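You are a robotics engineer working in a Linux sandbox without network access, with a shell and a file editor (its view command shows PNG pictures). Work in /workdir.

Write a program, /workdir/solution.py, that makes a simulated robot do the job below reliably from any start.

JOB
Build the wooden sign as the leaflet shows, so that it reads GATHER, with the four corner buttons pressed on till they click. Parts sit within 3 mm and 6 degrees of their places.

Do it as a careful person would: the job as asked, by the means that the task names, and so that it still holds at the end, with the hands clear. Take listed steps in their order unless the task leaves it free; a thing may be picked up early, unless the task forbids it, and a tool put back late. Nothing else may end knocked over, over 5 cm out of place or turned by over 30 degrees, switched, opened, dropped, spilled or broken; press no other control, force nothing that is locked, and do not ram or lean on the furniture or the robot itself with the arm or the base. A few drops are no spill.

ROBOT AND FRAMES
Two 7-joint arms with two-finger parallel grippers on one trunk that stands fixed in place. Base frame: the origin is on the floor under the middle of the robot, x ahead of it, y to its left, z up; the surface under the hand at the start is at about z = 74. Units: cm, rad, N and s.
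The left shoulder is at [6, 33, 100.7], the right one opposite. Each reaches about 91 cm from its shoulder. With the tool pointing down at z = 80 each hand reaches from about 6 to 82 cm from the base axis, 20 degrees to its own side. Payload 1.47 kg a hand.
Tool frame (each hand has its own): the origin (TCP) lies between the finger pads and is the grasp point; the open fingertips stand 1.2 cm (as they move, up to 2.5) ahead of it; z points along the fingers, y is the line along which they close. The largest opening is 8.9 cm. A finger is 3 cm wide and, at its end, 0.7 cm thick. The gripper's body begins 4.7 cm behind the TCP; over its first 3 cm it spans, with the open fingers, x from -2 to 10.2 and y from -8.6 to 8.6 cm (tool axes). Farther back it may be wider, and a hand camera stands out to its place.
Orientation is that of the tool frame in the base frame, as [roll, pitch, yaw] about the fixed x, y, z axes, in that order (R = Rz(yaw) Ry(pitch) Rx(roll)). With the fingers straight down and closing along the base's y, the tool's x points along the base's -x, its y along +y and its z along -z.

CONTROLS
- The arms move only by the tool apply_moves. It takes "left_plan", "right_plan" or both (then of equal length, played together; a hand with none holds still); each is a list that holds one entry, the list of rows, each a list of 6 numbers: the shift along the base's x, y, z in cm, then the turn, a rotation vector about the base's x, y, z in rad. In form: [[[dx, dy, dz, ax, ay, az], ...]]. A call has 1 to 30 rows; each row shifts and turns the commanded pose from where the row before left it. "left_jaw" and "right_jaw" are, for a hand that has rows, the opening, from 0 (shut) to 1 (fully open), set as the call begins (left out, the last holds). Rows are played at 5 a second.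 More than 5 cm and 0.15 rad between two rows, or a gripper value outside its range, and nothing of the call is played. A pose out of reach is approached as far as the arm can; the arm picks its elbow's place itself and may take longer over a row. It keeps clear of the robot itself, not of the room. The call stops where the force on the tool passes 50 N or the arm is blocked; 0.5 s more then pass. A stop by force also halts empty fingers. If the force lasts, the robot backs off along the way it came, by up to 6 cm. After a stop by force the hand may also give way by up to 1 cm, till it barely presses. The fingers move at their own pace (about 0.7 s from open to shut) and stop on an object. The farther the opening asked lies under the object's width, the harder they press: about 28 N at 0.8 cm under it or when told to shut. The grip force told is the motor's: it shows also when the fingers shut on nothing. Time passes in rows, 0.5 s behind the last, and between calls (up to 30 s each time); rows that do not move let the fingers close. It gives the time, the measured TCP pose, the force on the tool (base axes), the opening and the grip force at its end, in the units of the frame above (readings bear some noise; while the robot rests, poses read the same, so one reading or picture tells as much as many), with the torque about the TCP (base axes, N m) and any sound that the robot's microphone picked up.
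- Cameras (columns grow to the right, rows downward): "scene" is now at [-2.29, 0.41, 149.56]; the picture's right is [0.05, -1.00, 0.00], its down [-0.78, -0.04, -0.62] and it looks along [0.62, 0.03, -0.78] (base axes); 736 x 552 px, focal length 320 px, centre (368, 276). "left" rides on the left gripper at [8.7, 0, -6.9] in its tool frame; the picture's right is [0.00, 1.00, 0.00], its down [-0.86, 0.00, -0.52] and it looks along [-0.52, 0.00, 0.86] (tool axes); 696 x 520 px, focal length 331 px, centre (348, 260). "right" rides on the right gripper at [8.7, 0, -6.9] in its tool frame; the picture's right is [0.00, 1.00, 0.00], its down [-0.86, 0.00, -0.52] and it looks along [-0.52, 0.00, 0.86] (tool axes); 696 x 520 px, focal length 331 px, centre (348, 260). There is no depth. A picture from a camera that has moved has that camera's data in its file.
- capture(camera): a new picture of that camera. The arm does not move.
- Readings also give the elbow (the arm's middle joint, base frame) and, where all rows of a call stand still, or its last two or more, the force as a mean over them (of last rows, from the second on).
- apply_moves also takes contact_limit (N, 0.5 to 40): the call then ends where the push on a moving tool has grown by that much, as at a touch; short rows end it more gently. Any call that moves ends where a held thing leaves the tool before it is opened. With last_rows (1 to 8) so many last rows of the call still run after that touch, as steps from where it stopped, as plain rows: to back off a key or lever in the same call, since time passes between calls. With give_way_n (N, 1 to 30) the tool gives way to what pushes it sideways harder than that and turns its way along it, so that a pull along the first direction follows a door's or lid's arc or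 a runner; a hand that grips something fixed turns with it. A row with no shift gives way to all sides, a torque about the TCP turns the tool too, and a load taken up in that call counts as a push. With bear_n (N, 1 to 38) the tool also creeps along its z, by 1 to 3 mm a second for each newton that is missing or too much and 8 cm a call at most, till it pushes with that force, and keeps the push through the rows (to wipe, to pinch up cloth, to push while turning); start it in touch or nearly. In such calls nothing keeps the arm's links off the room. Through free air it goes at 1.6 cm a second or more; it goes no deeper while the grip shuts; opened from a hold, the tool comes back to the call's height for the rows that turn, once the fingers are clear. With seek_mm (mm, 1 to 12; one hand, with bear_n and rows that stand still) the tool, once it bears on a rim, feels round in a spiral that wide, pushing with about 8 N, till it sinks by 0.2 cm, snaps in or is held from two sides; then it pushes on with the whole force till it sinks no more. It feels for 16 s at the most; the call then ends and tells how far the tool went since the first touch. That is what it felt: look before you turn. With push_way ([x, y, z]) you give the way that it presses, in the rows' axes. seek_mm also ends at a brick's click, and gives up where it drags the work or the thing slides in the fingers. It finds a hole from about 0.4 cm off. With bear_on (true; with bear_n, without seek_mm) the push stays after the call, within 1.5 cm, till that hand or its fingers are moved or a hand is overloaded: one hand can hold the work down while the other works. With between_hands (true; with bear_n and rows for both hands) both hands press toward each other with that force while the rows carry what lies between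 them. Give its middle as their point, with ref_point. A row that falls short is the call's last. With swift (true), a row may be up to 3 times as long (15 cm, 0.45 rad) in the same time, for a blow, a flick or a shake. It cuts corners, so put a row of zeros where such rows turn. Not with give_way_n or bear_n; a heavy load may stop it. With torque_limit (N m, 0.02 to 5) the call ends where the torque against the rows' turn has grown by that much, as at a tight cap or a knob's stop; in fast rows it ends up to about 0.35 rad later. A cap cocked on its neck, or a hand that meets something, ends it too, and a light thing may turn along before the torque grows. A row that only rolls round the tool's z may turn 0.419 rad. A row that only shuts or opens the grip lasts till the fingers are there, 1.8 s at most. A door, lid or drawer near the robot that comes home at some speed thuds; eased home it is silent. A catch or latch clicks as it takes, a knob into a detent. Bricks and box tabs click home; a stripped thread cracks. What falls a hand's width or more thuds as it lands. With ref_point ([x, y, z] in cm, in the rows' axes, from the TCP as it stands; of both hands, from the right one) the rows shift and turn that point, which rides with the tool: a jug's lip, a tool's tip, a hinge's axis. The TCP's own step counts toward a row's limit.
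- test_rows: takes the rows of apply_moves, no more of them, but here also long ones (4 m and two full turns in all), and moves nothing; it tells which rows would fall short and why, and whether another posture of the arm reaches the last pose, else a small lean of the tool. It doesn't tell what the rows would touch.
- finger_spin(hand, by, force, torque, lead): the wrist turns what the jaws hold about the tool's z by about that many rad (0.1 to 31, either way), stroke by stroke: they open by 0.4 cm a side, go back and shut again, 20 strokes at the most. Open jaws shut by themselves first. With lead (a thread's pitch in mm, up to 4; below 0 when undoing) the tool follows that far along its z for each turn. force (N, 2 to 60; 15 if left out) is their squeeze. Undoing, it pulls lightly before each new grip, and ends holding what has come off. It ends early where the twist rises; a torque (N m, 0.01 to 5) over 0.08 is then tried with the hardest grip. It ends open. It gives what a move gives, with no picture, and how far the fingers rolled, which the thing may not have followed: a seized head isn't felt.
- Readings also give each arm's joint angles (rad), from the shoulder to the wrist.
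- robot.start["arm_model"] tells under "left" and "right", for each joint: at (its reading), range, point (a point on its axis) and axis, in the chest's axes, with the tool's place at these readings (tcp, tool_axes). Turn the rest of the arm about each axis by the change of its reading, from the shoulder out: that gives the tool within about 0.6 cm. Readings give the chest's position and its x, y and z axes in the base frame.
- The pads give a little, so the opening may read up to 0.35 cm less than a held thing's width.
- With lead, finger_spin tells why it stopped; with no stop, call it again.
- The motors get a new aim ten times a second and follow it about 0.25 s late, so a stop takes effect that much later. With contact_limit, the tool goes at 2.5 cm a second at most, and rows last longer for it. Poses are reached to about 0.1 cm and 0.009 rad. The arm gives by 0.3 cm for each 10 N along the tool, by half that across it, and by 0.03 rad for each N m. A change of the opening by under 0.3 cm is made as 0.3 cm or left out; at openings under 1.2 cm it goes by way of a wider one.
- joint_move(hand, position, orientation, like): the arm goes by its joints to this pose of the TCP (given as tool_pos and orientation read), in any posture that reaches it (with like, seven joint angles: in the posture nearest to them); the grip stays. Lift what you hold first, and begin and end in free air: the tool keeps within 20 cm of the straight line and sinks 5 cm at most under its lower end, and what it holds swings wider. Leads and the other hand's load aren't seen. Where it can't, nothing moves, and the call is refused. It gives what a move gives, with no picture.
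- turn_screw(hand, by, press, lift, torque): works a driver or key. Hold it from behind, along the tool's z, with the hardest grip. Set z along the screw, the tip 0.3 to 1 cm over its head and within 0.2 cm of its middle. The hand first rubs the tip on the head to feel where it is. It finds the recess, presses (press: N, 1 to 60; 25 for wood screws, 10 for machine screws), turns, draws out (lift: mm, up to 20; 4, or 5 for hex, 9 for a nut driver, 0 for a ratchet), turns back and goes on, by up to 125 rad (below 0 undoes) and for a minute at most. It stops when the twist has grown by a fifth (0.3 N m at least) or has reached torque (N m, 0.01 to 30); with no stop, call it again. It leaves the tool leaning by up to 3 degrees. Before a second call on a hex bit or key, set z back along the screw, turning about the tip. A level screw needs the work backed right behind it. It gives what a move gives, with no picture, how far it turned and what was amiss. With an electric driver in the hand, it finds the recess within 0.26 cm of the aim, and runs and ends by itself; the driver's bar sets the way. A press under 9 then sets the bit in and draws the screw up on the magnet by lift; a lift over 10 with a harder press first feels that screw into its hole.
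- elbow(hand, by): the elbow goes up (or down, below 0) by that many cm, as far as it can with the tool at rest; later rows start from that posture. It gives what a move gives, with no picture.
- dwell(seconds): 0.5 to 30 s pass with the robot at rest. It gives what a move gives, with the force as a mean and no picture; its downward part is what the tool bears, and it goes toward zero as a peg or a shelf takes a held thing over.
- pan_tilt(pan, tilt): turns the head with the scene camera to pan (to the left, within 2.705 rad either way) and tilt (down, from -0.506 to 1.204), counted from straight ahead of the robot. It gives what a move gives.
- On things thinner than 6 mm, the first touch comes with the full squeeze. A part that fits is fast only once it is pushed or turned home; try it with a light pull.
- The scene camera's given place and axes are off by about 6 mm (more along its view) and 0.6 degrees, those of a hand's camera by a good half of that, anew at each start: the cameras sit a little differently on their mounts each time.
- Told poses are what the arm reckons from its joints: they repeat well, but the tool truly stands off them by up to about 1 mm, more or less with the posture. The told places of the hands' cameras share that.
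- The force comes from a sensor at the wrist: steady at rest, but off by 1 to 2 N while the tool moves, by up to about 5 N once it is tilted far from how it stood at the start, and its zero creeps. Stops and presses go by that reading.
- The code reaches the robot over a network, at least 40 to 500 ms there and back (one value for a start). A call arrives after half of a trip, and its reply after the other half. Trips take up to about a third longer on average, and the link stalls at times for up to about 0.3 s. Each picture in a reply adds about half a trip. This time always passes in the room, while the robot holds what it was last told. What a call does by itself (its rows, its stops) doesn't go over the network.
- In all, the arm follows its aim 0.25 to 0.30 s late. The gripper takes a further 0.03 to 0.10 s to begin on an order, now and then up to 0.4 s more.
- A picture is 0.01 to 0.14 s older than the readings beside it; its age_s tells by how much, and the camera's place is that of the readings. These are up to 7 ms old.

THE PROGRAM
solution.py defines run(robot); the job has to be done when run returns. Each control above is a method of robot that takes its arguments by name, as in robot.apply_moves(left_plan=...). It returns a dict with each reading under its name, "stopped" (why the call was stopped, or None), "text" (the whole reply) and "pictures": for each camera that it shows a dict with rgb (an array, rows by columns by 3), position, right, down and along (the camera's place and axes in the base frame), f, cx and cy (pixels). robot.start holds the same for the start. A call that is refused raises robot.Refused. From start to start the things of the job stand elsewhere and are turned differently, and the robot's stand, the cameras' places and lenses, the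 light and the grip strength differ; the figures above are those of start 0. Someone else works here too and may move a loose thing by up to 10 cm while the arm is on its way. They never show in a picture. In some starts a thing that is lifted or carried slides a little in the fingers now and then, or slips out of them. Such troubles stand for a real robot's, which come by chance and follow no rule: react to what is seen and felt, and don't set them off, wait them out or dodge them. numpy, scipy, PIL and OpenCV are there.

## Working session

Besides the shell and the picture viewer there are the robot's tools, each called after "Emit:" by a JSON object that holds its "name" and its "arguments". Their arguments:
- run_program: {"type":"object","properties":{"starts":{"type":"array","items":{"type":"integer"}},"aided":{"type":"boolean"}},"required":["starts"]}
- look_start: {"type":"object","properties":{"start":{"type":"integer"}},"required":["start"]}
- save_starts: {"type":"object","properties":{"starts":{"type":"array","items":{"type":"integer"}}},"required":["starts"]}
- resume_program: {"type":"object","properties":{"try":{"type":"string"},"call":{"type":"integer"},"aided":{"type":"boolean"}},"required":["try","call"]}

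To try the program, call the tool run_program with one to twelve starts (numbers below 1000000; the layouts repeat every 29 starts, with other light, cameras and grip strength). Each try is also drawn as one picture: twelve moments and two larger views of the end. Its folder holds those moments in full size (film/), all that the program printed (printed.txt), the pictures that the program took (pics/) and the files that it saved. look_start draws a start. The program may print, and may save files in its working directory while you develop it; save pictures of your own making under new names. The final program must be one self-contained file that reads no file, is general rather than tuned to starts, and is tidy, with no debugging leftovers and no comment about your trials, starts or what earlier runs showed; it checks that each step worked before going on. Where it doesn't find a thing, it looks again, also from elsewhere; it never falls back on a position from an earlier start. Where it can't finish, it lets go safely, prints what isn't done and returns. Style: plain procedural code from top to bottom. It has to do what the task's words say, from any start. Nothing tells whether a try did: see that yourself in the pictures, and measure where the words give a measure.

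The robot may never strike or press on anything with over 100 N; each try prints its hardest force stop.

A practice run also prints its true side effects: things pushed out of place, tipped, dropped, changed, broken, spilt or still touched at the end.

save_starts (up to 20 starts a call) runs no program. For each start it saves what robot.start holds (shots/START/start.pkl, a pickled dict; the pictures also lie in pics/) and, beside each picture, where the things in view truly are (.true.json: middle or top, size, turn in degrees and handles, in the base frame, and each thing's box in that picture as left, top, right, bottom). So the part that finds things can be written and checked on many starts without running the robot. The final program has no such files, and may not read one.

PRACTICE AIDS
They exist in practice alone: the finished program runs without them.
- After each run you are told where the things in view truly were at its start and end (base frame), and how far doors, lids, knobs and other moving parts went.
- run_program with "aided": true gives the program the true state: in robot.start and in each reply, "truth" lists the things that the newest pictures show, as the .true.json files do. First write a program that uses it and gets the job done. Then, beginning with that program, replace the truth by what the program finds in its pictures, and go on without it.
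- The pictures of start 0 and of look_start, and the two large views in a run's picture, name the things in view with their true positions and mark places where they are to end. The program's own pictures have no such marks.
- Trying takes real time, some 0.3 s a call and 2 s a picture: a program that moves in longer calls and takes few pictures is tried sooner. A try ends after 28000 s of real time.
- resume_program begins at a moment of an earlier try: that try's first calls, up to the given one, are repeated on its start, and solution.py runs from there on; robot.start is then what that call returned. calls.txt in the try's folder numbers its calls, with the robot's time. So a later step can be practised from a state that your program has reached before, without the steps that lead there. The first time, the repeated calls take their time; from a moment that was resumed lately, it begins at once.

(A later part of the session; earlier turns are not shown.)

```bash
cd /workdir && grep -v "home_in\|search" runs/020_start4/dbg.txt | cut -c1-225 | grep -v "glide .* True\|  jaw" | sed -n '3,9p;28,75p'
```

```text
   80 #42 RIGHTING short rail right at [66.487 -5.328 76.801] z [ 0. -0. -1.] goal [63.999 -5.    76.8  ] z [ 0. -0. -1.] tip 180 -> 180 cost 0.0
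  117 #44   play right 6 [ 0.016  0.012 -7.949 -0.    -0.     0.002] {'contact_limit': 12} z 79.31 F [-0.2, 0.0, 0.0] T [0.01, -0.03, 0.0] w 3.84 
  120 #45   play right 9 [-0.013  0.032 -2.509 -0.    -0.     0.002] {'contact_limit': 12} z 77.92 F [-0.7, -0.7, 2.5] T [0.06, 0.0, 0.02] w 3.84 stopped in row 10 (right hand): the force on the tool changed by as much as
  120 #45   TRAVEL SHORT right [66.487 -5.328 76.801] [0.083 0.358 1.119] [ 0.014 -0.008  0.005] [0.304, 0.899, 0.19, 1.269, -0.169, 0.976, 0.487] stopped in row 10 (right hand): the force on the tool changed by as much as wa
  149 #60   EXAMINED short rail loose v [16, 17, 18, 19] mid [73.587 -3.364 74.755] up [-0.  0.  1.] agree 0.88 []
  149 #60 STATE short rail loose [-0.  0.  1.]
  149 #60 RIGHTING long rail left at [51.719 15.971 76.794] z [ 0. -0. -1.] goal [51.999 17.    76.794] z [ 0. -0. -1.] tip 180 -> 180 cost 0.0
  418 #163 STATE long rail loose [-0.  0.  1.]
  418 #163 PICK short rail right [ 71.114 -11.132  -0.022] hold [1.804 0.    3.292] tilt 0.25 askew False cost 0.8 0.0 open 3.2 [ 67.    -24.     -0.262] None
  446 #169   play right 7 [ 0.  0. -2.  0.  0.  0.] {'contact_limit': 12} z 77.29 F [0.1, 0.0, 0.1] T [-0.01, 0.01, 0.01] w 3.16 
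  450 #172   picked short rail 2.0 [0.246, 0.787, 0.122, 1.36, -0.234, 0.773, 0.492]
  471 #179   play left 10 [-0.01  -0.043 -9.94  -0.     0.004 -0.005] {'contact_limit': 12} z 93.92 F [-2.5, -1.5, 9.5] T [-0.29, 0.08, -0.01] w 3.28 
  471 #179   glide left False [-0.02   0.277 -0.76   0.013  0.002  0.003] [0.225, 0.176, 0.456, 1.93, -0.08, 1.045, 0.712] [-2.5, -1.5, 9.5] [14.99, 28.59, 128.69] None
  474 #183   SOUND heard: thud, thud []
  495 #189   play left 18 [ 0.  0. -7.  0.  0.  0.] {'contact_limit': 5} z 86.14 F [-0.3, 0.6, -0.6] T [-0.1, -0.05, 0.0] w 0.0 
  523 #203   EXAMINED short rail lost v [32, 33, 34, 35] mid [61.    -5.    74.751] up [-0.  0.  1.] agree 0.00 []
  523 #203 STATE short rail lost [-0.  0.  1.]
  523 #203 PICK long rail left [52.012 16.807  1.431] hold [2.    0.    2.998] tilt 0.00 askew False cost 0.2 0.0 open 3.2 [52.   18.    1.44] None
  536 #209   play left 7 [ 0.  0. -2.  0.  0.  0.] {'contact_limit': 12} z 76.99 F [-0.3, 0.5, -0.8] T [-0.08, -0.05, 0.0] w 3.16 
  540 #212   picked long rail 2.0 [-0.058, 0.258, 0.365, 2.157, -0.138, 0.75, 1.834]
  562 #218   play right 11 [ -0.02    0.004 -10.006  -0.003   0.003   0.002] {'contact_limit': 12} z 93.16 F [0.1, -0.1, 0.1] T [0.0, 0.0, 0.01] w 3.16 
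  591 #230   play right 18 [ 0.  0. -7.  0.  0.  0.] {'contact_limit': 5} z 77.15 F [-0.2, -0.2, 0.1] T [0.11, -0.03, 0.01] w 1.6 stopped in row 20 (right hand): the force on the tool changed by as much as
  620 #245   EXAMINED long rail astray v [38, 39, 40, 41] mid [52.584 20.67  74.93 ] up [-0.992  0.128 -0.   ] agree 0.80 []
  620 #245 STATE long rail astray [-0.992  0.128 -0.   ]
  620 #245 RIGHTING long rail left at [51.883 15.233 77.117] z [ 0.038  0.292 -0.956] goal [50.352 22.358 78.499] z [ 0.749 -0.249 -0.614] tip 90 -> 38 cost 0.6
  650 #247   play left 6 [ 0.053  0.085 -7.983  0.006 -0.001 -0.001] {'contact_limit': 12} z 79.63 F [-1.6, 1.5, -0.7] T [-0.21, -0.25, -0.11] w 3.36 
  652 #248   play left 9 [ 0.013 -0.007 -2.513 -0.005  0.006 -0.   ] {'contact_limit': 12} z 77.06 F [-1.8, 1.5, -0.7] T [-0.2, -0.27, -0.1] w 3.36 
  672 #255   play left 21 [ 0.  0. -8.  0.  0.  0.] {'contact_limit': 12} z 78.59 F [-0.1, -2.1, -1.0] T [0.2, -0.08, 0.24] w 1.6 
  677 #258   play left 6 [-2.993  1.017  2.45   0.     0.     0.   ] {'contact_limit': 12} z 80.97 F [0.1, -2.4, -1.0] T [0.17, -0.13, 0.26] w 3.4 
  705 #273   EXAMINED long rail astray v [42, 43, 44, 45] mid [53.054 17.104 74.93 ] up [ 1.    -0.02  -0.001] agree 0.76 []
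  705 #273 STATE long rail astray [ 1.    -0.02  -0.001]
  705 #273 RIGHTING long rail left at [53.203 24.492 76.811] z [-0.001 -0.002 -1.   ] goal [50.599 25.263 78.503] z [ 0.788  0.047 -0.614] tip 90 -> 38 cost 0.6
  734 #275   play left 6 [-0.044  0.018 -7.969 -0.     0.005  0.001] {'contact_limit': 12} z 79.3 F [-0.2, 0.3, -1.0] T [-0.05, -0.05, 0.0] w 3.44 
  737 #276   play left 9 [ 0.043 -0.008 -2.489  0.001 -0.004 -0.001] {'contact_limit': 12} z 76.81 F [-0.4, 0.1, -1.0] T [-0.02, -0.08, 0.0] w 3.44 
  752 #282   play left 20 [ 0.  0. -8.  0.  0.  0.] {'contact_limit': 12} z 78.52 F [-1.8, -1.0, 0.0] T [-0.13, -0.22, 0.04] w 1.6 
  756 #285   play left 6 [-3.162 -0.179  2.443  0.     0.     0.   ] {'contact_limit': 12} z 80.98 F [-1.3, -1.0, -1.0] T [0.08, -0.26, 0.1] w 3.4 
  785 #300   EXAMINED long rail astray v [46, 47, 48, 49] mid [53.341 18.119 74.932] up [ 1.    -0.03  -0.001] agree 0.86 []
  785 #300 STATE long rail astray [ 1.    -0.03  -0.001]
  785 #300 RIGHTING long rail left at [53.562 25.502 76.825] z [-0.001 -0.001 -1.   ] goal [50.599 25.263 78.503] z [ 0.788  0.047 -0.614] tip 90 -> 38 cost 0.6
  815 #302   play left 6 [ 0.025  0.025 -7.935  0.001 -0.     0.004] {'contact_limit': 12} z 79.39 F [-0.6, 0.1, -0.4] T [-0.02, -0.1, 0.0] w 3.36 
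  818 #303   play left 9 [ 0.052 -0.088 -2.565  0.001 -0.     0.002] {'contact_limit': 12} z 76.76 F [-0.6, 0.4, -0.9] T [-0.06, -0.1, 0.0] w 3.36 
  832 #309   play left 21 [ 0.   0.  -8.1  0.   0.   0. ] {'contact_limit': 12} z 78.42 F [-1.3, -1.0, 0.2] T [-0.16, -0.23, 0.11] w 1.6 
  837 #312   play left 6 [-3.149 -0.186  2.46   0.     0.     0.   ] {'contact_limit': 12} z 80.81 F [-1.3, -1.0, -0.9] T [0.08, -0.25, 0.08] w 3.4 
  866 #327   EXAMINED long rail astray v [50, 51, 52, 53] mid [52.947 18.184 74.934] up [ 1.     0.008 -0.   ] agree 0.84 []
  866 #327 STATE long rail astray [ 1.     0.008 -0.   ]
  866 #327 RIGHTING long rail left at [52.867 28.034 76.816] z [-0.    -0.002 -1.   ] goal [50.631 27.714 78.731] z [ 0.788  0.047 -0.614] tip 90 -> 38 cost 0.7
  894 #329   play left 6 [-0.012  0.048 -8.014 -0.002 -0.003  0.   ] {'contact_limit': 12} z 79.23 F [-0.2, 0.2, -0.8] T [-0.02, -0.04, 0.0] w 3.36 
  897 #330   play left 9 [-0.023 -0.036 -2.414 -0.002 -0.003  0.   ] {'contact_limit': 12} z 76.82 F [-0.5, 0.3, -0.8] T [-0.05, -0.09, -0.01] w 3.36 
  916 #338   play left 20 [ 0.   0.  -7.9  0.   0.   0. ] {'contact_limit': 12} z 78.71 F [-1.2, -0.8, -0.1] T [-0.13, -0.25, 0.13] w 1.6 
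  920 #341   play left 6 [-3.15  -0.182  2.458 -0.     0.     0.   ] {'contact_limit': 12} z 81.1 F [-1.4, -1.3, -0.8] T [0.12, -0.25, 0.12] w 3.4 
  948 #356   EXAMINED long rail astray v [54, 55, 56, 57] mid [53.634 18.088 74.923] up [ 0.999 -0.048 -0.002] agree 0.85 []
```

```bash
cd /workdir; ls; ls dev; wc -l src/*; cat src/1_head.py src/2_shapes.py
```

```text
__pycache__
dev
pics
runs
shots
solution.py
src
start0
a.png
b.png
ba1.pkl
ba1.py
ba2.py
base.py
col.py
debug.py
eng.py
ex.py
exall.py
extest.py
fails.py
geo.py
inject.py
inject_off.py
kin.py
lay0.png
lay1.png
layouts.py
letters.pkl
letters0.py
mk.sh
mont.py
off.py
rect.py
show.py
sub.py
survey_test.py
t1.py
t2.py
t3.py
t4.py
vis0.py
   86 src/1_head.py
  152 src/2_shapes.py
  205 src/3_see.py
  294 src/4_find.py
  215 src/5_move.py
  305 src/6_plan.py
  468 src/7_work.py
 1725 total
"""Builds the wooden sign GATHER with two arms and their hand cameras.

The parts are found by colour and then measured by fitting their edges to the
pictures; the same fit calibrates the cameras. The backer is drawn to a place
that both arms reach, and the parts go on in the leaflet's order, one hand
placing while the other watches. Lengths are in cm, angles in rad.
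"""
import re

import cv2
import numpy as np
from numpy.linalg import inv, norm
from scipy.spatial.transform import Rotation

HANDS = ('left', 'right')
SIDE = {'left': 1, 'right': -1}
OTHER = {'left': 'right', 'right': 'left'}
UP = np.array([0.0, 0.0, 1.0])

now = {}      # the robot, its last reading, the table, the camera mounts, the maps
parts = []    # the parts of the sign, in the order in which they go on


# ---------------------------------------------------------------- poses (4 x 4 matrices)

def frame(place=(0, 0, 0), turn=(0, 0, 0)):
    T = np.eye(4)
    T[:3, :3] = cv2.Rodrigues(np.array(turn, float))[0]
    T[:3, 3] = place
    return T


def flat(x, y, z=0, angle=0):
    return frame((x, y, z), (0, 0, angle))


def twist(v):
    return frame(v[:3], v[3:])


def turn_of(T):
    return Rotation.from_matrix(T[:3, :3]).as_rotvec()


def angle_of(T):
    """Which way a frame's x points on the table, however it is tipped about its y."""
    return np.arctan2(-T[0, 1], T[1, 1])


def apply(T, points):
    return np.asarray(points, float) @ T[:3, :3].T + T[:3, 3]


def wrap(angle):
    return (angle + np.pi) % (2 * np.pi) - np.pi


def pointing(place, heading, tilt=0):
    """A tool pose: fingers down, camera toward `heading`, fingers swung that way by `tilt`."""
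    return flat(*place, heading) @ frame(turn=(0, -tilt, 0)) @ frame(turn=(np.pi, 0, 0))


MOUNT = frame((8.7, 0, -6.9), (0, -0.5435, 0)) @ flat(0, 0, 0, np.pi / 2)


def node(home, slack, parent=None, **more):
    """A pose that fits may shift from `home` in its parent's frame, by about `slack` on each axis."""
    return dict(home=home, shift=np.zeros(6), slack=slack, parent=parent, **more)


def pose(n):
    local = n['home'] @ twist(n['shift'])
    return local if n['parent'] is None else pose(n['parent']) @ local


def rehang(n, parent, home, slack):
    n.update(parent=parent, home=home, shift=np.zeros(6), slack=slack)


LYING = (3, 3, 0.01, 0.001, 0.001, 0.5)
SEATED = (0.03, 0.03, 0.02, 0.002, 0.001, 0.004)
GRIPPED = (0.15, 0.1, 0.1, 0.015, 0.03, 0.015)
ANYHOW = (1, 1, 1, 0.2, 0.2, 0.2)
ARM = (0.05, 0.05, 0.04, 0.001, 0.001, 0.001)


# ---------------------------------------------------------------- the parts
# A part's x runs along it, the fingers close along its y, and z = 0 is its underside.
# An edge sample is: point, direction, the normals of its two faces, and whether it shows
# as a crease too or only as an outline.

POSTS = [(x, y) for x in (-15, 15) for y in (-6.5, 6.5)]
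PEGS = [(-12.67, 1.43), (-10.13, -1.64), (-8.53, -1.85), (-6.28, 1.85), (-3.95, 1.85), (-1.59, -1.85),
        (0.66, 1.85), (3.94, -1.85), (5.26, 1.85), (8.55, -1.85), (9.86, 1.85), (13.14, -1.85)]
LETTER_PLACES = 4.6 * np.arange(6) - 11.5
OUTLINES = {  # x, y in 0.1 mm, with the letter to the left of each loop
    'G': ['184 192 132 214 72 227 13 230 -52 224 -107 206 -153 174 -187 125 -205 64 -210 -2 -206 -62 -189 -123 '
          '-157 -171 -111 -206 -57 -226 8 -230 72 -228 133 -216 182 -195 182 -82 210 -82 210 6 12 6 12 -82 '
          '42 -82 36 -118 1 -131 -29 -117 -37 -83 -35 89 -25 118 6 128 36 116 43 88 41 54 183 54'],
    'A': ['98 230 -98 230 -188 -131 -210 -131 -210 -230 -25 -230 -25 -131 -56 -131 -47 -87 23 -87 31 -131 '
          '-2 -131 -2 -230 210 -230 210 -131 189 -131', '-12 100 11 -22 -36 -22'],
    'T': ['210 230 -210 230 -210 85 -112 85 -112 130 -80 130 -80 -131 -118 -131 -118 -230 118 -230 118 -131 '
          '80 -131 80 130 112 130 112 85 210 85'],
    'H': ['210 230 10 230 10 131 35 131 35 44 -35 44 -35 131 -10 131 -10 230 -210 230 -210 131 -184 131 '
          '-184 -131 -210 -131 -210 -230 -10 -230 -10 -131 -35 -131 -35 -36 35 -36 35 -131 10 -131 10 -230 '
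          '210 -230 210 -131 184 -131 184 131 210 131'],
    'E': ['210 230 -210 230 -210 131 -180 131 -180 -131 -210 -131 -210 -230 210 -230 210 -38 68 -38 68 -131 '
          '-3 -131 -3 -30 51 -30 51 41 -3 41 -3 131 68 131 68 50 210 50'],
    'R': ['71 230 -210 230 -210 131 -184 131 -184 -131 -210 -131 -210 -230 9 -230 9 -131 -27 -131 -27 -39 '
          '1 -39 29 -52 34 -90 34 -230 210 -230 210 -131 184 -131 184 -79 171 -36 131 -14 167 14 185 59 '
          '188 109 176 165 148 201 111 221', '-27 131 7 131 28 119 32 84 26 49 3 37 -27 37']}
TINTS = {  # log(red / green), log(blue / green) and log(brightness), less the table's
    'backer': (0.16, -0.01, 0.33), 'white slat': (0.07, 0.19, 0.43), 'teal slat': (-0.37, 0.18, 0.05),
    'long rail': (0.37, 0.05, -0.37), 'short rail': (0.37, 0.05, -0.37), 'button': (0.3, -0.55, 0.05),
    'G': (1.22, 0.24, 0.1), 'A': (0.57, -0.39, 0.3), 'T': (0.17, -0.65, 0.3),
    'H': (-0.51, -0.39, -0.22), 'E': (-0.29, 0.73, 0.1), 'R': (0.47, 0.81, 0.0)}


def edge(a, b, one, two, crease=1, step=0.25):
    a, b = np.array(a, float), np.array(b, float)
    count = max(1, round(norm(b - a) / step))
    along = (np.arange(count)[:, None] + 0.5) / count
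    return np.c_[a + along * (b - a), np.tile(np.r_[(b - a) / norm(b - a), one, two, crease], (count, 1))]


def ring(x, y, z, radius, slope_one, slope_two, crease=1):
    angles = np.linspace(0, 2 * np.pi, 12 + int(24 * radius), endpoint=False)
    out = np.c_[np.cos(angles), np.sin(angles), 0 * angles]
    faces = [out * np.cos(slope) + UP * np.sin(slope) for slope in (slope_one, slope_two)]
    return np.c_[out * radius + (x, y, z), np.cross(UP, out), faces[0], faces[1], np.full(len(out), crease)]


def turned(x, y, foot, profile):
    """An upright cylinder that goes over into this profile of radii and heights."""
    radius, neck = profile[0]
    steps = np.diff([(radius, foot), *profile, (0, profile[-1][1])], axis=0)
    slopes = np.arctan2(-steps[:, 0], steps[:, 1])
    edges = [ring(x, y, foot, radius, -np.pi / 2, 0)]
    edges += [ring(x, y, z, r, below, above, 0) for (r, z), below, above in zip(profile, slopes, slopes[1:])]
    for angle in np.linspace(0, 2 * np.pi, 32, endpoint=False):
        one, out, two = ((np.cos(angle + d), np.sin(angle + d), 0) for d in (-np.pi / 32, 0, np.pi / 32))
        at = np.multiply(out, radius) + (x, y, 0)
        edges.append(edge(at + foot * UP, at + neck * UP, one, two, 0, 0.15))
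    return np.vstack(edges)


def pin(x, y, radius, foot, top, chamfer):
    return turned(x, y, foot, [(radius, top - chamfer), (radius - chamfer, top)])


def holes(places, radius, bottom=None, top=None):
    """The rims of holes that open at these heights of an underside and a top."""
    return np.vstack([ring(x, y, z, radius, np.pi, slope) for x, y in places
                      for z, slope in ((bottom, -np.pi / 2), (top, np.pi / 2)) if z is not None])


def prism(loop, bottom, top):
    edges = []
    for before, a, b in zip(np.roll(loop, 1, 0), loop, np.roll(loop, -1, 0)):
        last, out = (np.r_[d[1], -d[0], 0] / norm(d) for d in (a - before, b - a))
        step = 0.5 if norm(b - a) > 10 else 0.2
        edges += [edge([*a, top], [*b, top], out, UP, 1, step), edge([*a, bottom], [*b, bottom], out, -UP, 1, step)]
        if np.cross(last, out)[2] > 0:
            edges.append(edge([*a, bottom], [*a, top], last, out, 0))
    return np.vstack(edges)


def oblong(half_x, half_y):
    return np.array([(half_x, half_y), (-half_x, half_y), (-half_x, -half_y), (half_x, -half_y)], float)


def box(half_x, half_y, bottom, top, x=0, y=0):
    return (x - half_x, y - half_y, bottom), (x + half_x, y + half_y, top)


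def lapped(half, lap, rest):
    """A rail whose ends keep only the heights `lap` and lack the `rest`."""
    whole, middle = prism(oblong(half, 1), *lap), prism(oblong(half - 2, 1), *rest)
    return np.vstack([whole[(abs(whole[:, 2] - 0.8) > 0.01) | (abs(whole[:, 0]) > half - 2)],
                      middle[(abs(middle[:, 2] - 0.8) > 0.01) | (abs(middle[:, 0]) > half - 2.01)],
                      holes([(1 - half, 0), (half - 1, 0)], 0.425, *lap)])


def shape(outline, height, edges, boxes):
    return dict(outline=outline, half=outline.max(0), height=height, edges=np.vstack(edges), boxes=np.array(boxes),
                size=np.r_[outline.max(0), height / 2], middle=flat(0, 0, height / 2))


def make_shapes():
    slat, rim = oblong(16, 2.475), ring(0, 0, 0, 1, 0, 0)[:, :2]
    dome = [(np.cos(a), 1.03 + 0.57 * np.sin(a)) for a in np.arange(8) * np.pi / 16]
    shapes = {
        'backer': shape(oblong(16, 7.5), 0.85,
                        [prism(oblong(16, 7.5), 0, 0.85)] + [pin(x, y, 0.39, 0.85, 4.4, 0.1) for x, y in POSTS]
                        + [pin(x, 0, 0.29, 0.85, 1.75, 0.1) for x in (-15, 15)],
                        [box(16, 7.5, 0, 0.85)] + [box(0.3, 0.3, 0, 4.4, x, y) for x, y in POSTS]),
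        'white slat': shape(slat, 1,
                            [prism(slat, 0, 1), holes([(-15, 0), (15, 0)], 0.33, 0, 1)]
                            + [pin(x, y, 0.25, 1, 1.72, 0.12) for x, y in PEGS],
                            [box(16, 2.475, 0, 1)] + [box(0.2, 0.2, 0, 1.7, x, y) for x, y in PEGS]),
        'teal slat': shape(slat, 1, [prism(slat, 0, 1), holes([(-15, -1.5), (15, -1.5)], 0.43, top=1)],
                           [box(16, 2.475, 0, 1)]),
        'long rail': shape(oblong(16, 1), 1.6, [lapped(16, (0, 0.8), (0.8, 1.6))],
                           [box(16, 1, 0, 0.8), box(14, 1, 0, 1.6)]),
        'short rail': shape(oblong(7.5, 1), 1.6, [lapped(7.5, (0.8, 1.6), (0, 0.8))],
                            [box(7.5, 1, 0.8, 1.6), box(5.5, 1, 0, 1.6)]),
        'button': shape(rim, 1.6, [turned(0, 0, 0, dome), holes([(0, 0)], 0.42, 0)],
                        [box(0.9, 0.4, 0, 1.1), box(0.4, 0.9, 0, 1.1), box(0.7, 0.7, 0, 1.1), box(0.35, 0.35, 0, 1.5)])}
    for i, (letter, texts) in enumerate(OUTLINES.items()):
        loops = [np.array(text.split(), float).reshape(-1, 2) / 100 for text in texts]
        sockets = holes(np.subtract(PEGS[2 * i:2 * i + 2], (LETTER_PLACES[i], 0)), 0.24, 0)
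        shapes[letter] = shape(loops[0], 1.6, [prism(loop, 0, 1.6) for loop in loops] + [sockets], [box(2.1, 2.3, 0, 1.6)])
    return shapes


SHAPES = make_shapes()


def is_long(kind):
    return SHAPES[kind]['half'][0] > 10


def is_small(kind):
    return SHAPES[kind]['half'][0] < 3


def in_state(*states):
    return [part for part in parts if part['state'] in states]


def misfit(part, goal):
    """How far the part's corners are from where `goal` has them."""
    if part['kind'] == 'button':
        return norm((pose(part) - goal)[:3, 3])
    corners = np.c_[oblong(*SHAPES[part['kind']]['half']), np.zeros(4)]
    return norm(apply(pose(part), corners) - apply(goal, corners), axis=1).max()
```

```bash
cd /workdir; cat src/5_move.py src/6_plan.py
```

```text
# ---------------------------------------------------------------- moving the arms

STILL = [0.0] * 6
WIDEST = 8.9
TOUCH = 12    # N; a push that tells of a touch even with the tool tilted far
STEP, TURN_STEP = 0.1, np.radians(0.5)    # the finest steps that the arms make


def reading(hand, name):
    return now['reading'][f'{hand}_{name}']


def tool(hand):
    return frame(reading(hand, 'tool_pos'), Rotation.from_euler('xyz', reading(hand, 'orientation')).as_rotvec())


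def raised(T, height):
    return flat(0, 0, height) @ T


def shoulder(hand):
    return np.array([6, 33 * SIDE[hand], 100.7])


def nearer_hand(T):
    return 'left' if T[1, 3] > 0 else 'right'


def bearing(hand, T):
    return np.arctan2(*(T[:3, 3] - shoulder(hand))[1::-1])


def strain(hand, T):
    """How awkward a tool pose is for the arm: 0 is easy, infinite is out of reach or too near the
    wall on the left. The elbow swings outward as the hand rolls inward."""
    wrist = T[:3, 3] - 24.7 * T[:3, 2]
    x, y, z = (wrist - shoulder(hand)) @ T[:3, :3]
    stretch, roll = np.hypot(np.hypot(x, y) - 7.6, z), np.arctan2(y, x)
    if not 18 < stretch < 63.6 or abs(roll) > 2.6 or SIDE[hand] * T[1, 3] < -22:
        return np.inf
    gripper = T[1, 3] + max(8 * abs(T[1, 1]), 10.5 * T[1, 0] + 2 * abs(T[1, 1]))
    elbow = 32.3 + 0.4 * wrist[1] + 11 * np.clip(-roll, 0, 1.2) if hand == 'left' else -np.inf
    past_wall = max(gripper, wrist[1] + 7, elbow) - now['wall']
    if past_wall > 1:
        return np.inf
    return max(0, stretch - 61.5) * 0.5 + max(0, abs(roll) - 2.1) * 2 + max(0, past_wall + 2) * 0.3


def within_reach(hand, T):
    """The pose, drawn toward the shoulder and away from the wall as far as the arm needs."""
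    back = np.array([np.cos(bearing(hand, T)), np.sin(bearing(hand, T)), 0])
    shifts = [frame(-d * way) for d in range(25) for way in (back, np.array([0, SIDE[hand], 0]))]
    return next((shift @ T for shift in shifts if strain(hand, shift @ T) < 0.7), T)


def rows_to(hand, goal, pace):
    """Rows along a straight line, turning the way round that the wrist allows."""
    start = tool(hand)
    first, last = angle_of(start) + np.pi, angle_of(goal) + np.pi
    joint = SIDE[hand] * reading(hand, 'joint angles')[6]
    roll = wrap(first - bearing(hand, start))
    if abs(roll) > 2.5:
        roll = joint + wrap(roll - joint)
    swing = bearing(hand, goal) + wrap(last - bearing(hand, goal)) - bearing(hand, start) - roll
    upright = flat(0, 0, 0, -first) @ start
    lean, shift = turn_of(flat(0, 0, 0, -last) @ goal @ inv(upright)), goal[:3, 3] - start[:3, 3]
    count = int(max(norm(shift), 33 * np.hypot(swing, norm(lean))) / pace) + 1
    turns = [flat(0, 0, 0, first + swing * s) @ frame(turn=lean * s) @ upright for s in np.linspace(0, 1, count + 1)]
    return [np.r_[shift / count, turn_of(b @ inv(a))] for a, b in zip(turns, turns[1:])]


def play(hand, rows, opening=None, **options):
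    """Plays the rows and lets the arm settle; tells whether nothing stopped it."""
    rows = [[float(value) for value in row] for row in rows] + [STILL] * 2
    if opening is not None:
        options[hand + '_jaw'] = float(min(opening / WIDEST, 1))
    for first in range(0, len(rows), 30):
        now['reading'] = now['robot'].apply_moves(**{hand + '_plan': [rows[first:first + 30]]}, **options)
        now['clicks'] += bool(re.search('heard.*(snap|click)', now['reading']['text']))
        if now['reading']['stopped']:
            return False
    return True


def row_to(hand, goal):
    return np.r_[(goal - tool(hand))[:3, 3], turn_of(goal @ inv(tool(hand)))]


def is_at(hand, goal):
    return norm(row_to(hand, goal)[:3]) < 0.5 and norm(row_to(hand, goal)[3:]) < 0.03


def small_steps(row):
    count = int(max(norm(row[:3]), 20 * norm(row[3:]))) + 1
    return [row / count] * count


def travel(hand, goal, opening=None, pace=4.4, **options):
    """Tells whether the tool got there."""
    play(hand, rows_to(hand, goal, pace), opening, **options)
    return is_at(hand, goal)


def glide(hand, goal, **options):
    """Like travel, but slowly and by the shortest turn, for a tool that leans sideways."""
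    play(hand, small_steps(row_to(hand, goal)), **options)
    return is_at(hand, goal)


def rise(hand, height, pace=1.5, **options):
    """Goes straight up, or down, by a whole number of steps."""
    count = int(abs(height) / pace) + 1
    return play(hand, [(0, 0, round(height / STEP) * STEP / count, 0, 0, 0)] * count, **options)


def set_jaw(hand, opening):
    now['reading'] = now['robot'].apply_moves(**{hand + '_plan': [[STILL]], hand + '_jaw': float(min(opening / WIDEST, 1))})
    play(hand, [])


def rest(hand):
    """Takes an empty hand up and out of the way, with the elbow high again."""
    place = pointing((36, 44 * SIDE[hand], 102), 0.3 * SIDE[hand], 0.2)
    clear = pose(now['table'])[2, 3] + 12 - tool(hand)[2, 3]
    if clear > 0:
        rise(hand, clear, 3)
    travel(hand, place, WIDEST)
    try:
        now['reading'] = now['robot'].joint_move(
            hand=hand, position=place[:3, 3].tolist(), like=[0, -0.7, 0, 2.5, 0, 1.1, 0],
            orientation=Rotation.from_matrix(place[:3, :3]).as_euler('xyz').tolist())
    except now['robot'].Refused:
        pass


def look(hand):
    view = make_view(hand, now['robot'].capture(camera=hand)['pictures'][hand], reading(hand, 'grip_width'))
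    for part in parts:
        if part['state'] == 'held' and part['parent']['hand'] == hand:
            part['parent'] = view
    return view


def look_from(hand, x, y, height, heading, tilt):
    """Takes a picture with the camera at this place over the table; y and heading are to the hand's own side."""
    T = pointing((0, 0, 0), heading * SIDE[hand], tilt)
    T[:3, 3] = on_table(x, y * SIDE[hand])[:3, 3] + height * UP - (T @ MOUNT)[:3, 3]
    travel(hand, within_reach(hand, T), WIDEST)
    return look(hand)


def tour(stations):
    """Pictures of the table from these stations, taken by one hand after the other."""
    views = []
    for hand in HANDS:
        views += [look_from(hand, *station) for station in stations]
        rest(hand)
    return views


OVERVIEW = [(52, 47, 36, 0.2, 0.4), (74, 42, 33, 0, 0.54), (70, 12, 34, -0.3, 0.54), (50, 14, 30, -0.3, 0.3)]
ALL_ROUND = [(55, 20, 24, 1.3, 0), (60, 12, 22, 0.9, 0.6), (58, 4, 24, -2, 0.1), (56, 22, 22, -1.8, 0.7)]
CLOSER = [(50, 50, 22, 0.8, 0.1), (70, 50, 22, 0.5, 0.5), (80, 30, 24, 0, 0.7), (72, 8, 22, -0.4, 0.6),
          (58, 28, 20, -1.2, 0.3), (48, 8, 22, -1.2, 0.1)]


def examine(part, place):
    """Looks at this place from four sides; tells whether the part lies there."""
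    hand, views = nearer_hand(on_table(*place)), []
    spot = on_table(*place, bearing(hand, on_table(*place)))
    for heading in (-2, -0.7, 0.7, 2):
        poses = [spot @ frame(turn=(0, -tilt, 0)) @ pointing((0, 0, 14), heading) @ flat(6, 0) for tilt in (0, 0.3, 0.6)]
        T = next((T for T in poses if strain(hand, T) < 0.7), within_reach(hand, poses[int(place[0] > 70) * 2]))
        if strain(hand, T) < np.inf:
            travel(hand, T, WIDEST)
            views.append(look(hand))
    rest(hand)
    return len(views) > 1 and fit_anyhow(views, part, place)


def hunt(views, part):
    """Examines the place where the part was last noted, and then those where its colour shows."""
    last = pose(part)
    places = [place for place in [last[:2, 3]] + stray_places(views, part) if at_cells(now['top'], place)]
    if not any(examine(part, place) for place in places):
        lay(part, last)
        part['state'] = 'lost'


def take_stock(views, doubted=None):
    """Brings the noted places of the loose parts up to date, looking closer for any that is missing or doubted."""
    for part in by_size():
        if part['state'] == 'loose' and home_in(nearest_views(views, part), part, False) < 0.45:
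            part['state'] = 'lost'
    for again in (False, True):
        if again and in_state('lost'):
            views = views + tour(CLOSER)
        for part in by_size():
            if part['state'] == 'lost':
                search(views, part)
        for part in parts[1:]:
            if part['state'] == 'lost' or part is doubted and not again:
                hunt(views, part)


def survey():
    now['mounts'] = {hand: node(MOUNT, (0.5, 0.5, 0.5, 0.01, 0.01, 0.01)) for hand in HANDS}
    views = tour(OVERVIEW + ALL_ROUND)
    map_table(views)
    calibrate(views)
    take_stock(views)
    fixed = np.uint8(~now['bare'] & (distance_to(covered(in_state('loose', 'astray'))) > 2.5))
    now['off limits'] = cv2.morphologyEx(fixed, cv2.MORPH_OPEN, np.ones((4, 4))) | (now['top'] == 0)


# ---------------------------------------------------------------- planning grips and places

CARRY = 6.2    # height of a carried part's underside over the table


def make_slots():
    """The leaflet's steps: a kind of part, its place on the backer, and the heights over that
    place at which it meets a pin or a neighbour's edge on its way down."""
    slots = [('white slat', flat(0, 0, 0.85), [0.9]),
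             ('teal slat', flat(0, 5, 0.85, np.pi), [3.55, 1]), ('teal slat', flat(0, -5, 0.85), [3.55, 1])]
    slots += [('long rail', flat(0, y, 1.85), [2.55]) for y in (6.5, -6.5)]
    slots += [('short rail', flat(x, 0, 1.85, np.pi / 2), [1.75, 0.8]) for x in (-15, 15)]
    slots += [('button', flat(x, y, 3.45), [0.95]) for x, y in POSTS]
    slots += [(letter, flat(x, 0, 1.85), [0.72]) for letter, x in zip('GATHER', LETTER_PLACES)]
    return [dict(kind=kind, place=place, ledges=ledges) for kind, place, ledges in slots]


def ways_round(kind):
    """The turns of a part that leave it fitting its place."""
    if kind == 'button':
        return np.linspace(0, 2 * np.pi, 16, endpoint=False)
    return [0, np.pi] if 'rail' in kind else [0]


def grip_pose(kind, offset, heading, tilt):
    """The tool in the part's frame, with the fingertips just clear of the part's underside."""
    tip = fingertip(2 * SHAPES[kind]['half'][1])
    ahead = 1.5 * (np.cos(tilt) - 1 + min(tilt / 0.8, 1)) - tip * np.sin(tilt)
    height = (0.4 if 'slat' in kind else 0.5) + 1.5 * np.sin(tilt) + tip * np.cos(tilt)
    return flat(offset, 0, 0, heading) @ pointing((ahead, 0, height), 0, tilt)


def hand_points(opening):
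    """Points all over the gripper and its camera."""
    clouds = []
    for low, high in [*hand_boxes(opening), box(3.3, 2.2, -11, -5.5, 7.2)]:
        counts = np.clip((high - np.array(low)) / 0.25 + 1, 2, (10, 4, 3)).astype(int)
        clouds.append(lattice(*[np.linspace(*ends) for ends in zip(low, high, counts)]))
    return np.vstack(clouds)


def gap(points, but):
    """The least room between these points, coming straight down, and the parts other than `but`."""
    least = 9.0
    points = points[points[:, 2] < pose(now['table'])[2, 3] + 6]
    for part in in_state('loose', 'placed'):
        if part is not but and len(points):
            local, boxes = apply(inv(pose(part)), points)[:, None], SHAPES[part['kind']]['boxes']
            beside = np.maximum(boxes[:, 0] - local, local - boxes[:, 1])[..., :2].max(2)
            least = min(least, np.maximum(beside, 3 * (local[..., 2] - boxes[:, 1, 2])).min())
    return least


def body_points(kind, step=1.2):
    half = SHAPES[kind]['half'] * (0.8 if kind == 'button' else 1)
    return lattice(*[np.linspace(-h, h, int(2 * h / step) + 2) for h in half], [0])


def overhang(points):
    """How far these points reach over things that stand on the table or beyond its back and sides."""
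    beyond = points[points[:, 0] > 48]
    return at_cells(distance_to(now['off limits'] == 0), beyond).max(initial=0)


def grip_choices(kind):
    """Rows of how far along the part, which way round, how far tilted and how far askew the fingers may take it."""
    if is_long(kind):
        return lattice(np.arange(-10, 10.1), (0, np.pi), (0, 0.3), [0])
    tilts = (0, 0.25, 0.5, 0.7, 0.9, 1.05)
    if kind == 'short rail':
        return lattice((-4, -2, 0, 2, 4), (0, np.pi), tilts, np.arange(-4, 5) * np.pi / 12)
    rows = lattice((-0.8, 0, 0.8), (0, np.pi), tilts, np.arange(-6, 6) * np.pi / 12)
    return rows[(rows[:, 0] == 0) | (rows[:, 2] == 0)]


def grips(part):
    """The ways in which a hand can take the part as it lies, the best first. A grip is askew
    if the closing fingers have to swing the part round; such a one only serves to fetch it."""
    kind, T, found = part['kind'], pose(part), []
    half = SHAPES[kind]['half']
    for offset, heading, tilt, skew in grip_choices(kind):
        pivot = flat(offset if kind == 'short rail' else 0, 0)
        held, hold = pivot @ flat(0, 0, 0, skew) @ inv(pivot), grip_pose(kind, offset, heading, tilt)
        askew, width = bool(skew) and kind != 'button', 2 * half[1]
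        cost = 2 * tilt + abs(offset) / half[0] * 1.3 + part['failures'] * np.random.rand() / 2
        if askew and kind in OUTLINES:
            width, cost = 2 * half @ (abs(np.sin(skew)), np.cos(skew)), cost + 2 + abs(np.sin(2 * skew))
        elif askew:
            width, cost = width / np.cos(skew) + 2.3 * abs(np.tan(skew)), cost + 2 + abs(skew)
        for hand in HANDS:
            effort = max(strain(hand, T @ held @ hold), strain(hand, raised(T @ held @ hold, CARRY)))
            if effort < np.inf:
                found.append(dict(part=part, hand=hand, held=held, hold=hold, askew=askew, width=width, cost=cost + effort))
    return sorted(found, key=lambda grip: grip['cost'])


def crowding(grip):
    """The cost of the neighbours being close to the fingers; sets how wide these open."""
    if 'crowding' not in grip:
        part = grip['part']
        held = pose(part) @ grip['held']
        points = apply(held @ grip['hold'], hand_points(min(grip['width'] + 0.6, WIDEST)))
        room = gap(points, part)
        grip['opening'] = min(grip['width'] + 0.6 + np.clip(room, 0, 0.6), WIDEST)
        grip['crowding'] = 5 * max(0, 0.5 - room) + 0.3 * overhang(points) if room > 0 else np.inf
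        if grip['askew']:
            swung = apply(held, body_points(part['kind']))
            grip['crowding'] += 3 * max(0, 0.4 - gap(swung, part)) + 3 * overhang(swung)
    return grip['crowding']


def letting_go(grip, seat):
    """How far over its seat the part must be let go for the opening fingers to clear the sign."""
    points = apply(seat @ grip['hold'], hand_points(grip['width'] + 0.7))
    return next((drop for drop in (0, 0.3, 0.7, 1.0, 1.4) if gap(points + drop * UP, grip['part']) > 0.12), np.inf)


def plan_fitting(slot):
    """The best grip, with `seat` and `drop`, that takes a loose part straight to the slot."""
    backer, options = parts[0], []
    for part in in_state('loose'):
        if part['kind'] == slot['kind']:
            for grip in grips(part):
                for way in ways_round(slot['kind']):
                    place = slot['place'] @ flat(0, 0, 0, way)
                    effort = strain(grip['hand'], pose(backer) @ place @ grip['hold'])
                    if effort < np.inf and not grip['askew']:
                        options.append((grip['cost'] + effort, grip, place))
    best, least = None, 12
    for cost, grip, place in sorted(options, key=lambda option: option[0]):
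        if cost < least and cost + crowding(grip) < least:
            drop = letting_go(grip, pose(backer) @ place)
            if cost + crowding(grip) + 2 * drop < least:
                best, least = dict(grip, place=place, drop=drop), cost + crowding(grip) + 2 * drop
    return best


def free_spots(part, hands):
    """Costs and poses of places with room for the part and the fingers, in easy reach of one of the hands."""
    kind = part['kind']
    room = distance_to(covered(in_state('loose', 'astray'), part) | now['off limits'] | now['keep clear'])
    spots = lattice(np.arange(38, 76, 1.0), np.arange(-70, 78, 1.0), np.arange(0, np.pi, np.pi / 24))
    far = np.min([norm(spots[:, :2] - shoulder(hand)[:2], axis=1) for hand in hands], 0)
    spots, far = (values[(far < 69) & (at_cells(room, spots) > 1.5)] for values in (spots, far))
    fingers = lattice((-1.5, 0, 1.5), np.array([-1, 1]) * (SHAPES[kind]['half'][1] + 0.9), [0])
    least = np.full(len(spots), 2.5)
    for x, y, _ in np.vstack([body_points(kind), fingers]):
        cos, sin = np.cos(spots[:, 2]), np.sin(spots[:, 2])
        least = np.minimum(least, at_cells(room, spots[:, :2] + np.c_[x * cos - y * sin, x * sin + y * cos]))
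    costs = 2 * (2.5 - least) + 0.03 * norm(spots[:, :2] - pose(part)[:2, 3], axis=1) + 0.1 * np.maximum(far - 62, 0)
    spots, costs = spots[least > 1], (costs + 0.3 * np.random.rand(len(costs)))[least > 1]
    picks = np.argsort(costs)[np.unique(np.linspace(0, 1, 400, endpoint=False) ** 3 * len(costs) // 1).astype(int)[:len(costs)]]
    return [(costs[i], on_table(*spots[i, :2], spots[i, 2] + way)) for i in picks for way in (0, np.pi)]


def plan_parking(part, hands):
    """The best grip, with `spot`, that takes the part to where one of these hands can take it up again."""
    spots = free_spots(part, hands)
    best, least = None, 15
    for grip in grips(part):
        for cost, spot in spots:
            if grip['cost'] + cost >= least or grip['cost'] + cost + crowding(grip) >= least:
                break
            cost += grip['cost'] + crowding(grip) + strain(grip['hand'], spot @ grip['hold'])
            cost += 0.1 * abs(wrap(angle_of(spot) - angle_of(pose(part))))
            if cost < least:
                best, least = dict(grip, spot=spot), cost
    return best


def plan_nudge(part):
    """A hand, a pose for its shut fingertips on the part's top, and a shift into the open or toward the robot."""
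    kind, T, options = part['kind'], pose(part), []
    body = apply(T, body_points(kind))
    for offset, heading, tilt in lattice(np.arange(-2, 3) * (SHAPES[kind]['half'][0] // 4),
                                         np.arange(16) * np.pi / 8, (0, 0.4, 0.8, 1.1)):
        lowest = (-1.5 * (tilt > 0), 0, fingertip(0))
        at = T @ pointing((offset, 0, SHAPES[kind]['height']), heading, tilt) @ inv(frame(lowest))
        for hand in HANDS:
            if strain(hand, at) < np.inf and gap(apply(at, hand_points(0)), part) > 0.05:
                options.append((strain(hand, at) + tilt + abs(offset) / 4, hand, at))
    if not options:
        return None
    _, hand, at = min(options, key=lambda option: option[0])

    def merit(shift):
        room = min(gap(body + shift, part), 2) + 5 * min(gap(body + shift / 4, part), 0) - overhang(body + shift)
        return room - 0.4 * max(norm((at[:3, 3] + shift - shoulder(hand))[:2]) - 66, 0) - strain(hand, frame(shift) @ at)

    shifts = [3.5 * np.array([np.cos(angle), np.sin(angle), 0]) for angle in np.arange(24) * np.pi / 12]
    return hand, at, max(shifts, key=merit)


def stray_grips(part):
    """The ways in which a hand can take a part that lies on its side, on its face or on other things."""
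    kind, form, found = part['kind'], SHAPES[part['kind']], []
    middle, spins = pose(part) @ form['middle'], [0]
    if kind == 'button':
        spins = np.arange(4) * np.pi / 8 if abs(middle[2, 2]) > 0.95 else [np.arctan2(middle[2, 1], middle[2, 0])]
    offsets = (-0.7, 0, 0.7) if is_small(kind) else np.arange(-4, 5) * form['half'][0] / 6.5
    tilts = (-0.6, -0.3, 0, 0.3, 0.6, 0.9, 1.05) if is_small(kind) else (-0.3, 0, 0.3)
    for lying in [middle @ flat(0, 0, 0, spin) @ Q for spin in spins for Q in QUARTER_TURNS]:
        half = form['size'] @ abs(np.rint(inv(middle) @ lying)[:3, :3]) if kind != 'button' else form['size']
        if lying[2, 2] < 0.65 or half[1] > 3:
            continue
        for offset, tilt, shallow in lattice(offsets, tilts, (0, 0.3)):
            lift = max(0.6 * np.cos(tilt) + 1.5 * abs(np.sin(tilt)) + 0.35 - half[2], 0) + shallow
            at = lying @ pointing((offset, 0, lift), 0, tilt) @ flat(0, 0, 0.6 - fingertip(2 * half[1]))
            hand = min(HANDS, key=lambda hand: strain(hand, at) + 0.01 * (hand != nearer_hand(at)))
            if strain(hand, at) < np.inf:
                points = apply(at, hand_points(2 * half[1] + 0.8))
                room = min(gap(points, part), 3 * (points[:, 2].min() - pose(now['table'])[2, 3]))
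                cost = strain(hand, at) + 0.3 * abs(tilt) + abs(offset) / half[0] + 2 * shallow + 3 * max(0.5 - room, 0)
                if room > 0:
                    found.append(dict(part=part, hand=hand, at=at, up=lying[:3, 2], width=2 * half[1],
                                      opening=2 * half[1] + 0.8 + min(room, 1),
                                      cost=cost + part['failures'] * np.random.rand() / 4))
    return found


def needs_both_hands(part):
    """Whether it is a slat or rail that lies face down; one hand cannot lean far enough to roll that over."""
    return not is_small(part['kind']) and pose(part)[2, 2] < -0.65


def plan_righting(part):
    """The grip, with `goal` for the tool, that sets a fallen part down in the open as nearly face up
    as it can, or just level if that needs both hands."""
    form, up, options = SHAPES[part['kind']], -1 if needs_both_hands(part) else 1, []
    angles = lattice(np.arange(-7, 8) * 0.15, np.arange(-4, 8) * 0.15)
    leans = np.array([frame(turn=(side, 0, 0)) @ pointing((0, 0, 0), 0, tilt) for side, tilt in angles])
    for grip in stray_grips(part):
        turned_parts = leans @ inv(grip['at']) @ pose(part)
        underside = (turned_parts[:, 2, :3] @ form['edges'][:, :3].T).min(1) + turned_parts[:, 2, 3]
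        floor = np.minimum((leans[:, 2, :3] @ hand_points(grip['width'] + 0.8).T).min(1) - 0.1, underside)
        middles = (turned_parts @ form['middle'])[:, :3, 3]
        costs = 3 * np.arccos(up * turned_parts[:, 2, 2].clip(-1, 1)) + abs(angles) @ (0.4, 0.2)
        costs += (0.3 if is_small(part['kind']) else 1.2) * (underside - floor)
        costs[(underside - floor > 1.5) | (middles[:, 2] - floor > 3.2)] = np.inf
        i = costs.argmin()
        options.append((grip['cost'] + costs[i], grip, flat(*-middles[i, :2], -floor[i]) @ leans[i]))
    best, least = None, 30
    spots, edge_room = {hand: free_spots(part, [hand]) for hand in HANDS}, distance_to(now['off limits'])
    for cost, grip, hold in sorted(options, key=lambda option: option[0])[:30]:
        for spot_cost, spot in spots[grip['hand']]:
            goal = spot @ hold
            total = cost + spot_cost / 2 + strain(grip['hand'], goal) + strain(grip['hand'], raised(goal, 8))
            if total < least:
                total += 0.2 * max(10 - at_cells(edge_room, spot[:3, 3]), 0) + 0.5 * norm(turn_of(goal @ inv(grip['at'])))
            if total < least:
                points = apply(goal, hand_points(grip['width'] + 0.8))
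                if gap(points, part) > 0.5 and overhang(points) == 0:
                    best, least = dict(grip, goal=goal), total
    return best


def swept(start, end):
    """The cells over which the backer slides from one spot to another."""
    grid = np.zeros(CELLS.shape[:2], np.uint8)
    for s in np.linspace(0, 1, 12):
        paint(grid, footprint('backer', start + s * (end - start)))
    return grid


def in_the_way(site, room=1.8):
    start = spot_of(pose(parts[0]))
    path, end = distance_to(swept(start, site)), distance_to(swept(site, site))
    beside = distance_to(swept(start, start))
    blocking = []
    for part in in_state('loose'):
        if part is not parts[0]:
            points = apply(pose(part), body_points(part['kind']))
            margin = min(1.0, at_cells(beside, points).min() - 0.3)
            if at_cells(path, points).min() <= max(margin, 0) or at_cells(end, points).min() < room:
                blocking.append(part)
    return blocking


def choose_site(slots):
    """A spot for the backer at which the hands reach every slot, with little to clear away first."""
    start, options = spot_of(pose(parts[0])), []
    edge_room = distance_to(now['off limits'])
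    hands = []
    for slot in slots:
        mine = sorted((part for part in in_state('loose') if part['kind'] == slot['kind']), key=lambda part: -pose(part)[1, 3])
        hands.append(HANDS if slot['kind'] == 'long rail' or not mine else [nearer_hand(pose(mine[0]))])
    for site in lattice(np.arange(46, 68, 1.0), np.arange(-14, 19, 2.0), np.radians([-100, -90, -80])):
        T = on_table(*site)
        if at_cells(edge_room, apply(T, body_points('backer', 4))).min() < 1.5:
            continue
        far = np.array([{hand: norm((T @ slot['place'])[:2, 3] - shoulder(hand)[:2]) for hand in HANDS} for slot in slots])
        if max(min(each.values()) for each in far) < 69:
            excess = [min(each[hand] for hand in mine) - 68.5 for each, mine in zip(far, hands)]
            cost = np.clip(np.array(excess) / 5, 0, 1).sum() + 0.01 * norm(site[:2] - start[:2]) + abs(site[2] + np.pi / 2)
            options.append((cost, site))
    best, least = None, np.inf
    for cost, site in sorted(options, key=lambda option: option[0]):
        if cost >= least:
            break
        cost += sum(1.5 if 'slat' in part['kind'] else 1 if is_long(part['kind']) else 0.6 for part in in_the_way(site))
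        if cost < least:
            best, least = site, cost
    return best
```

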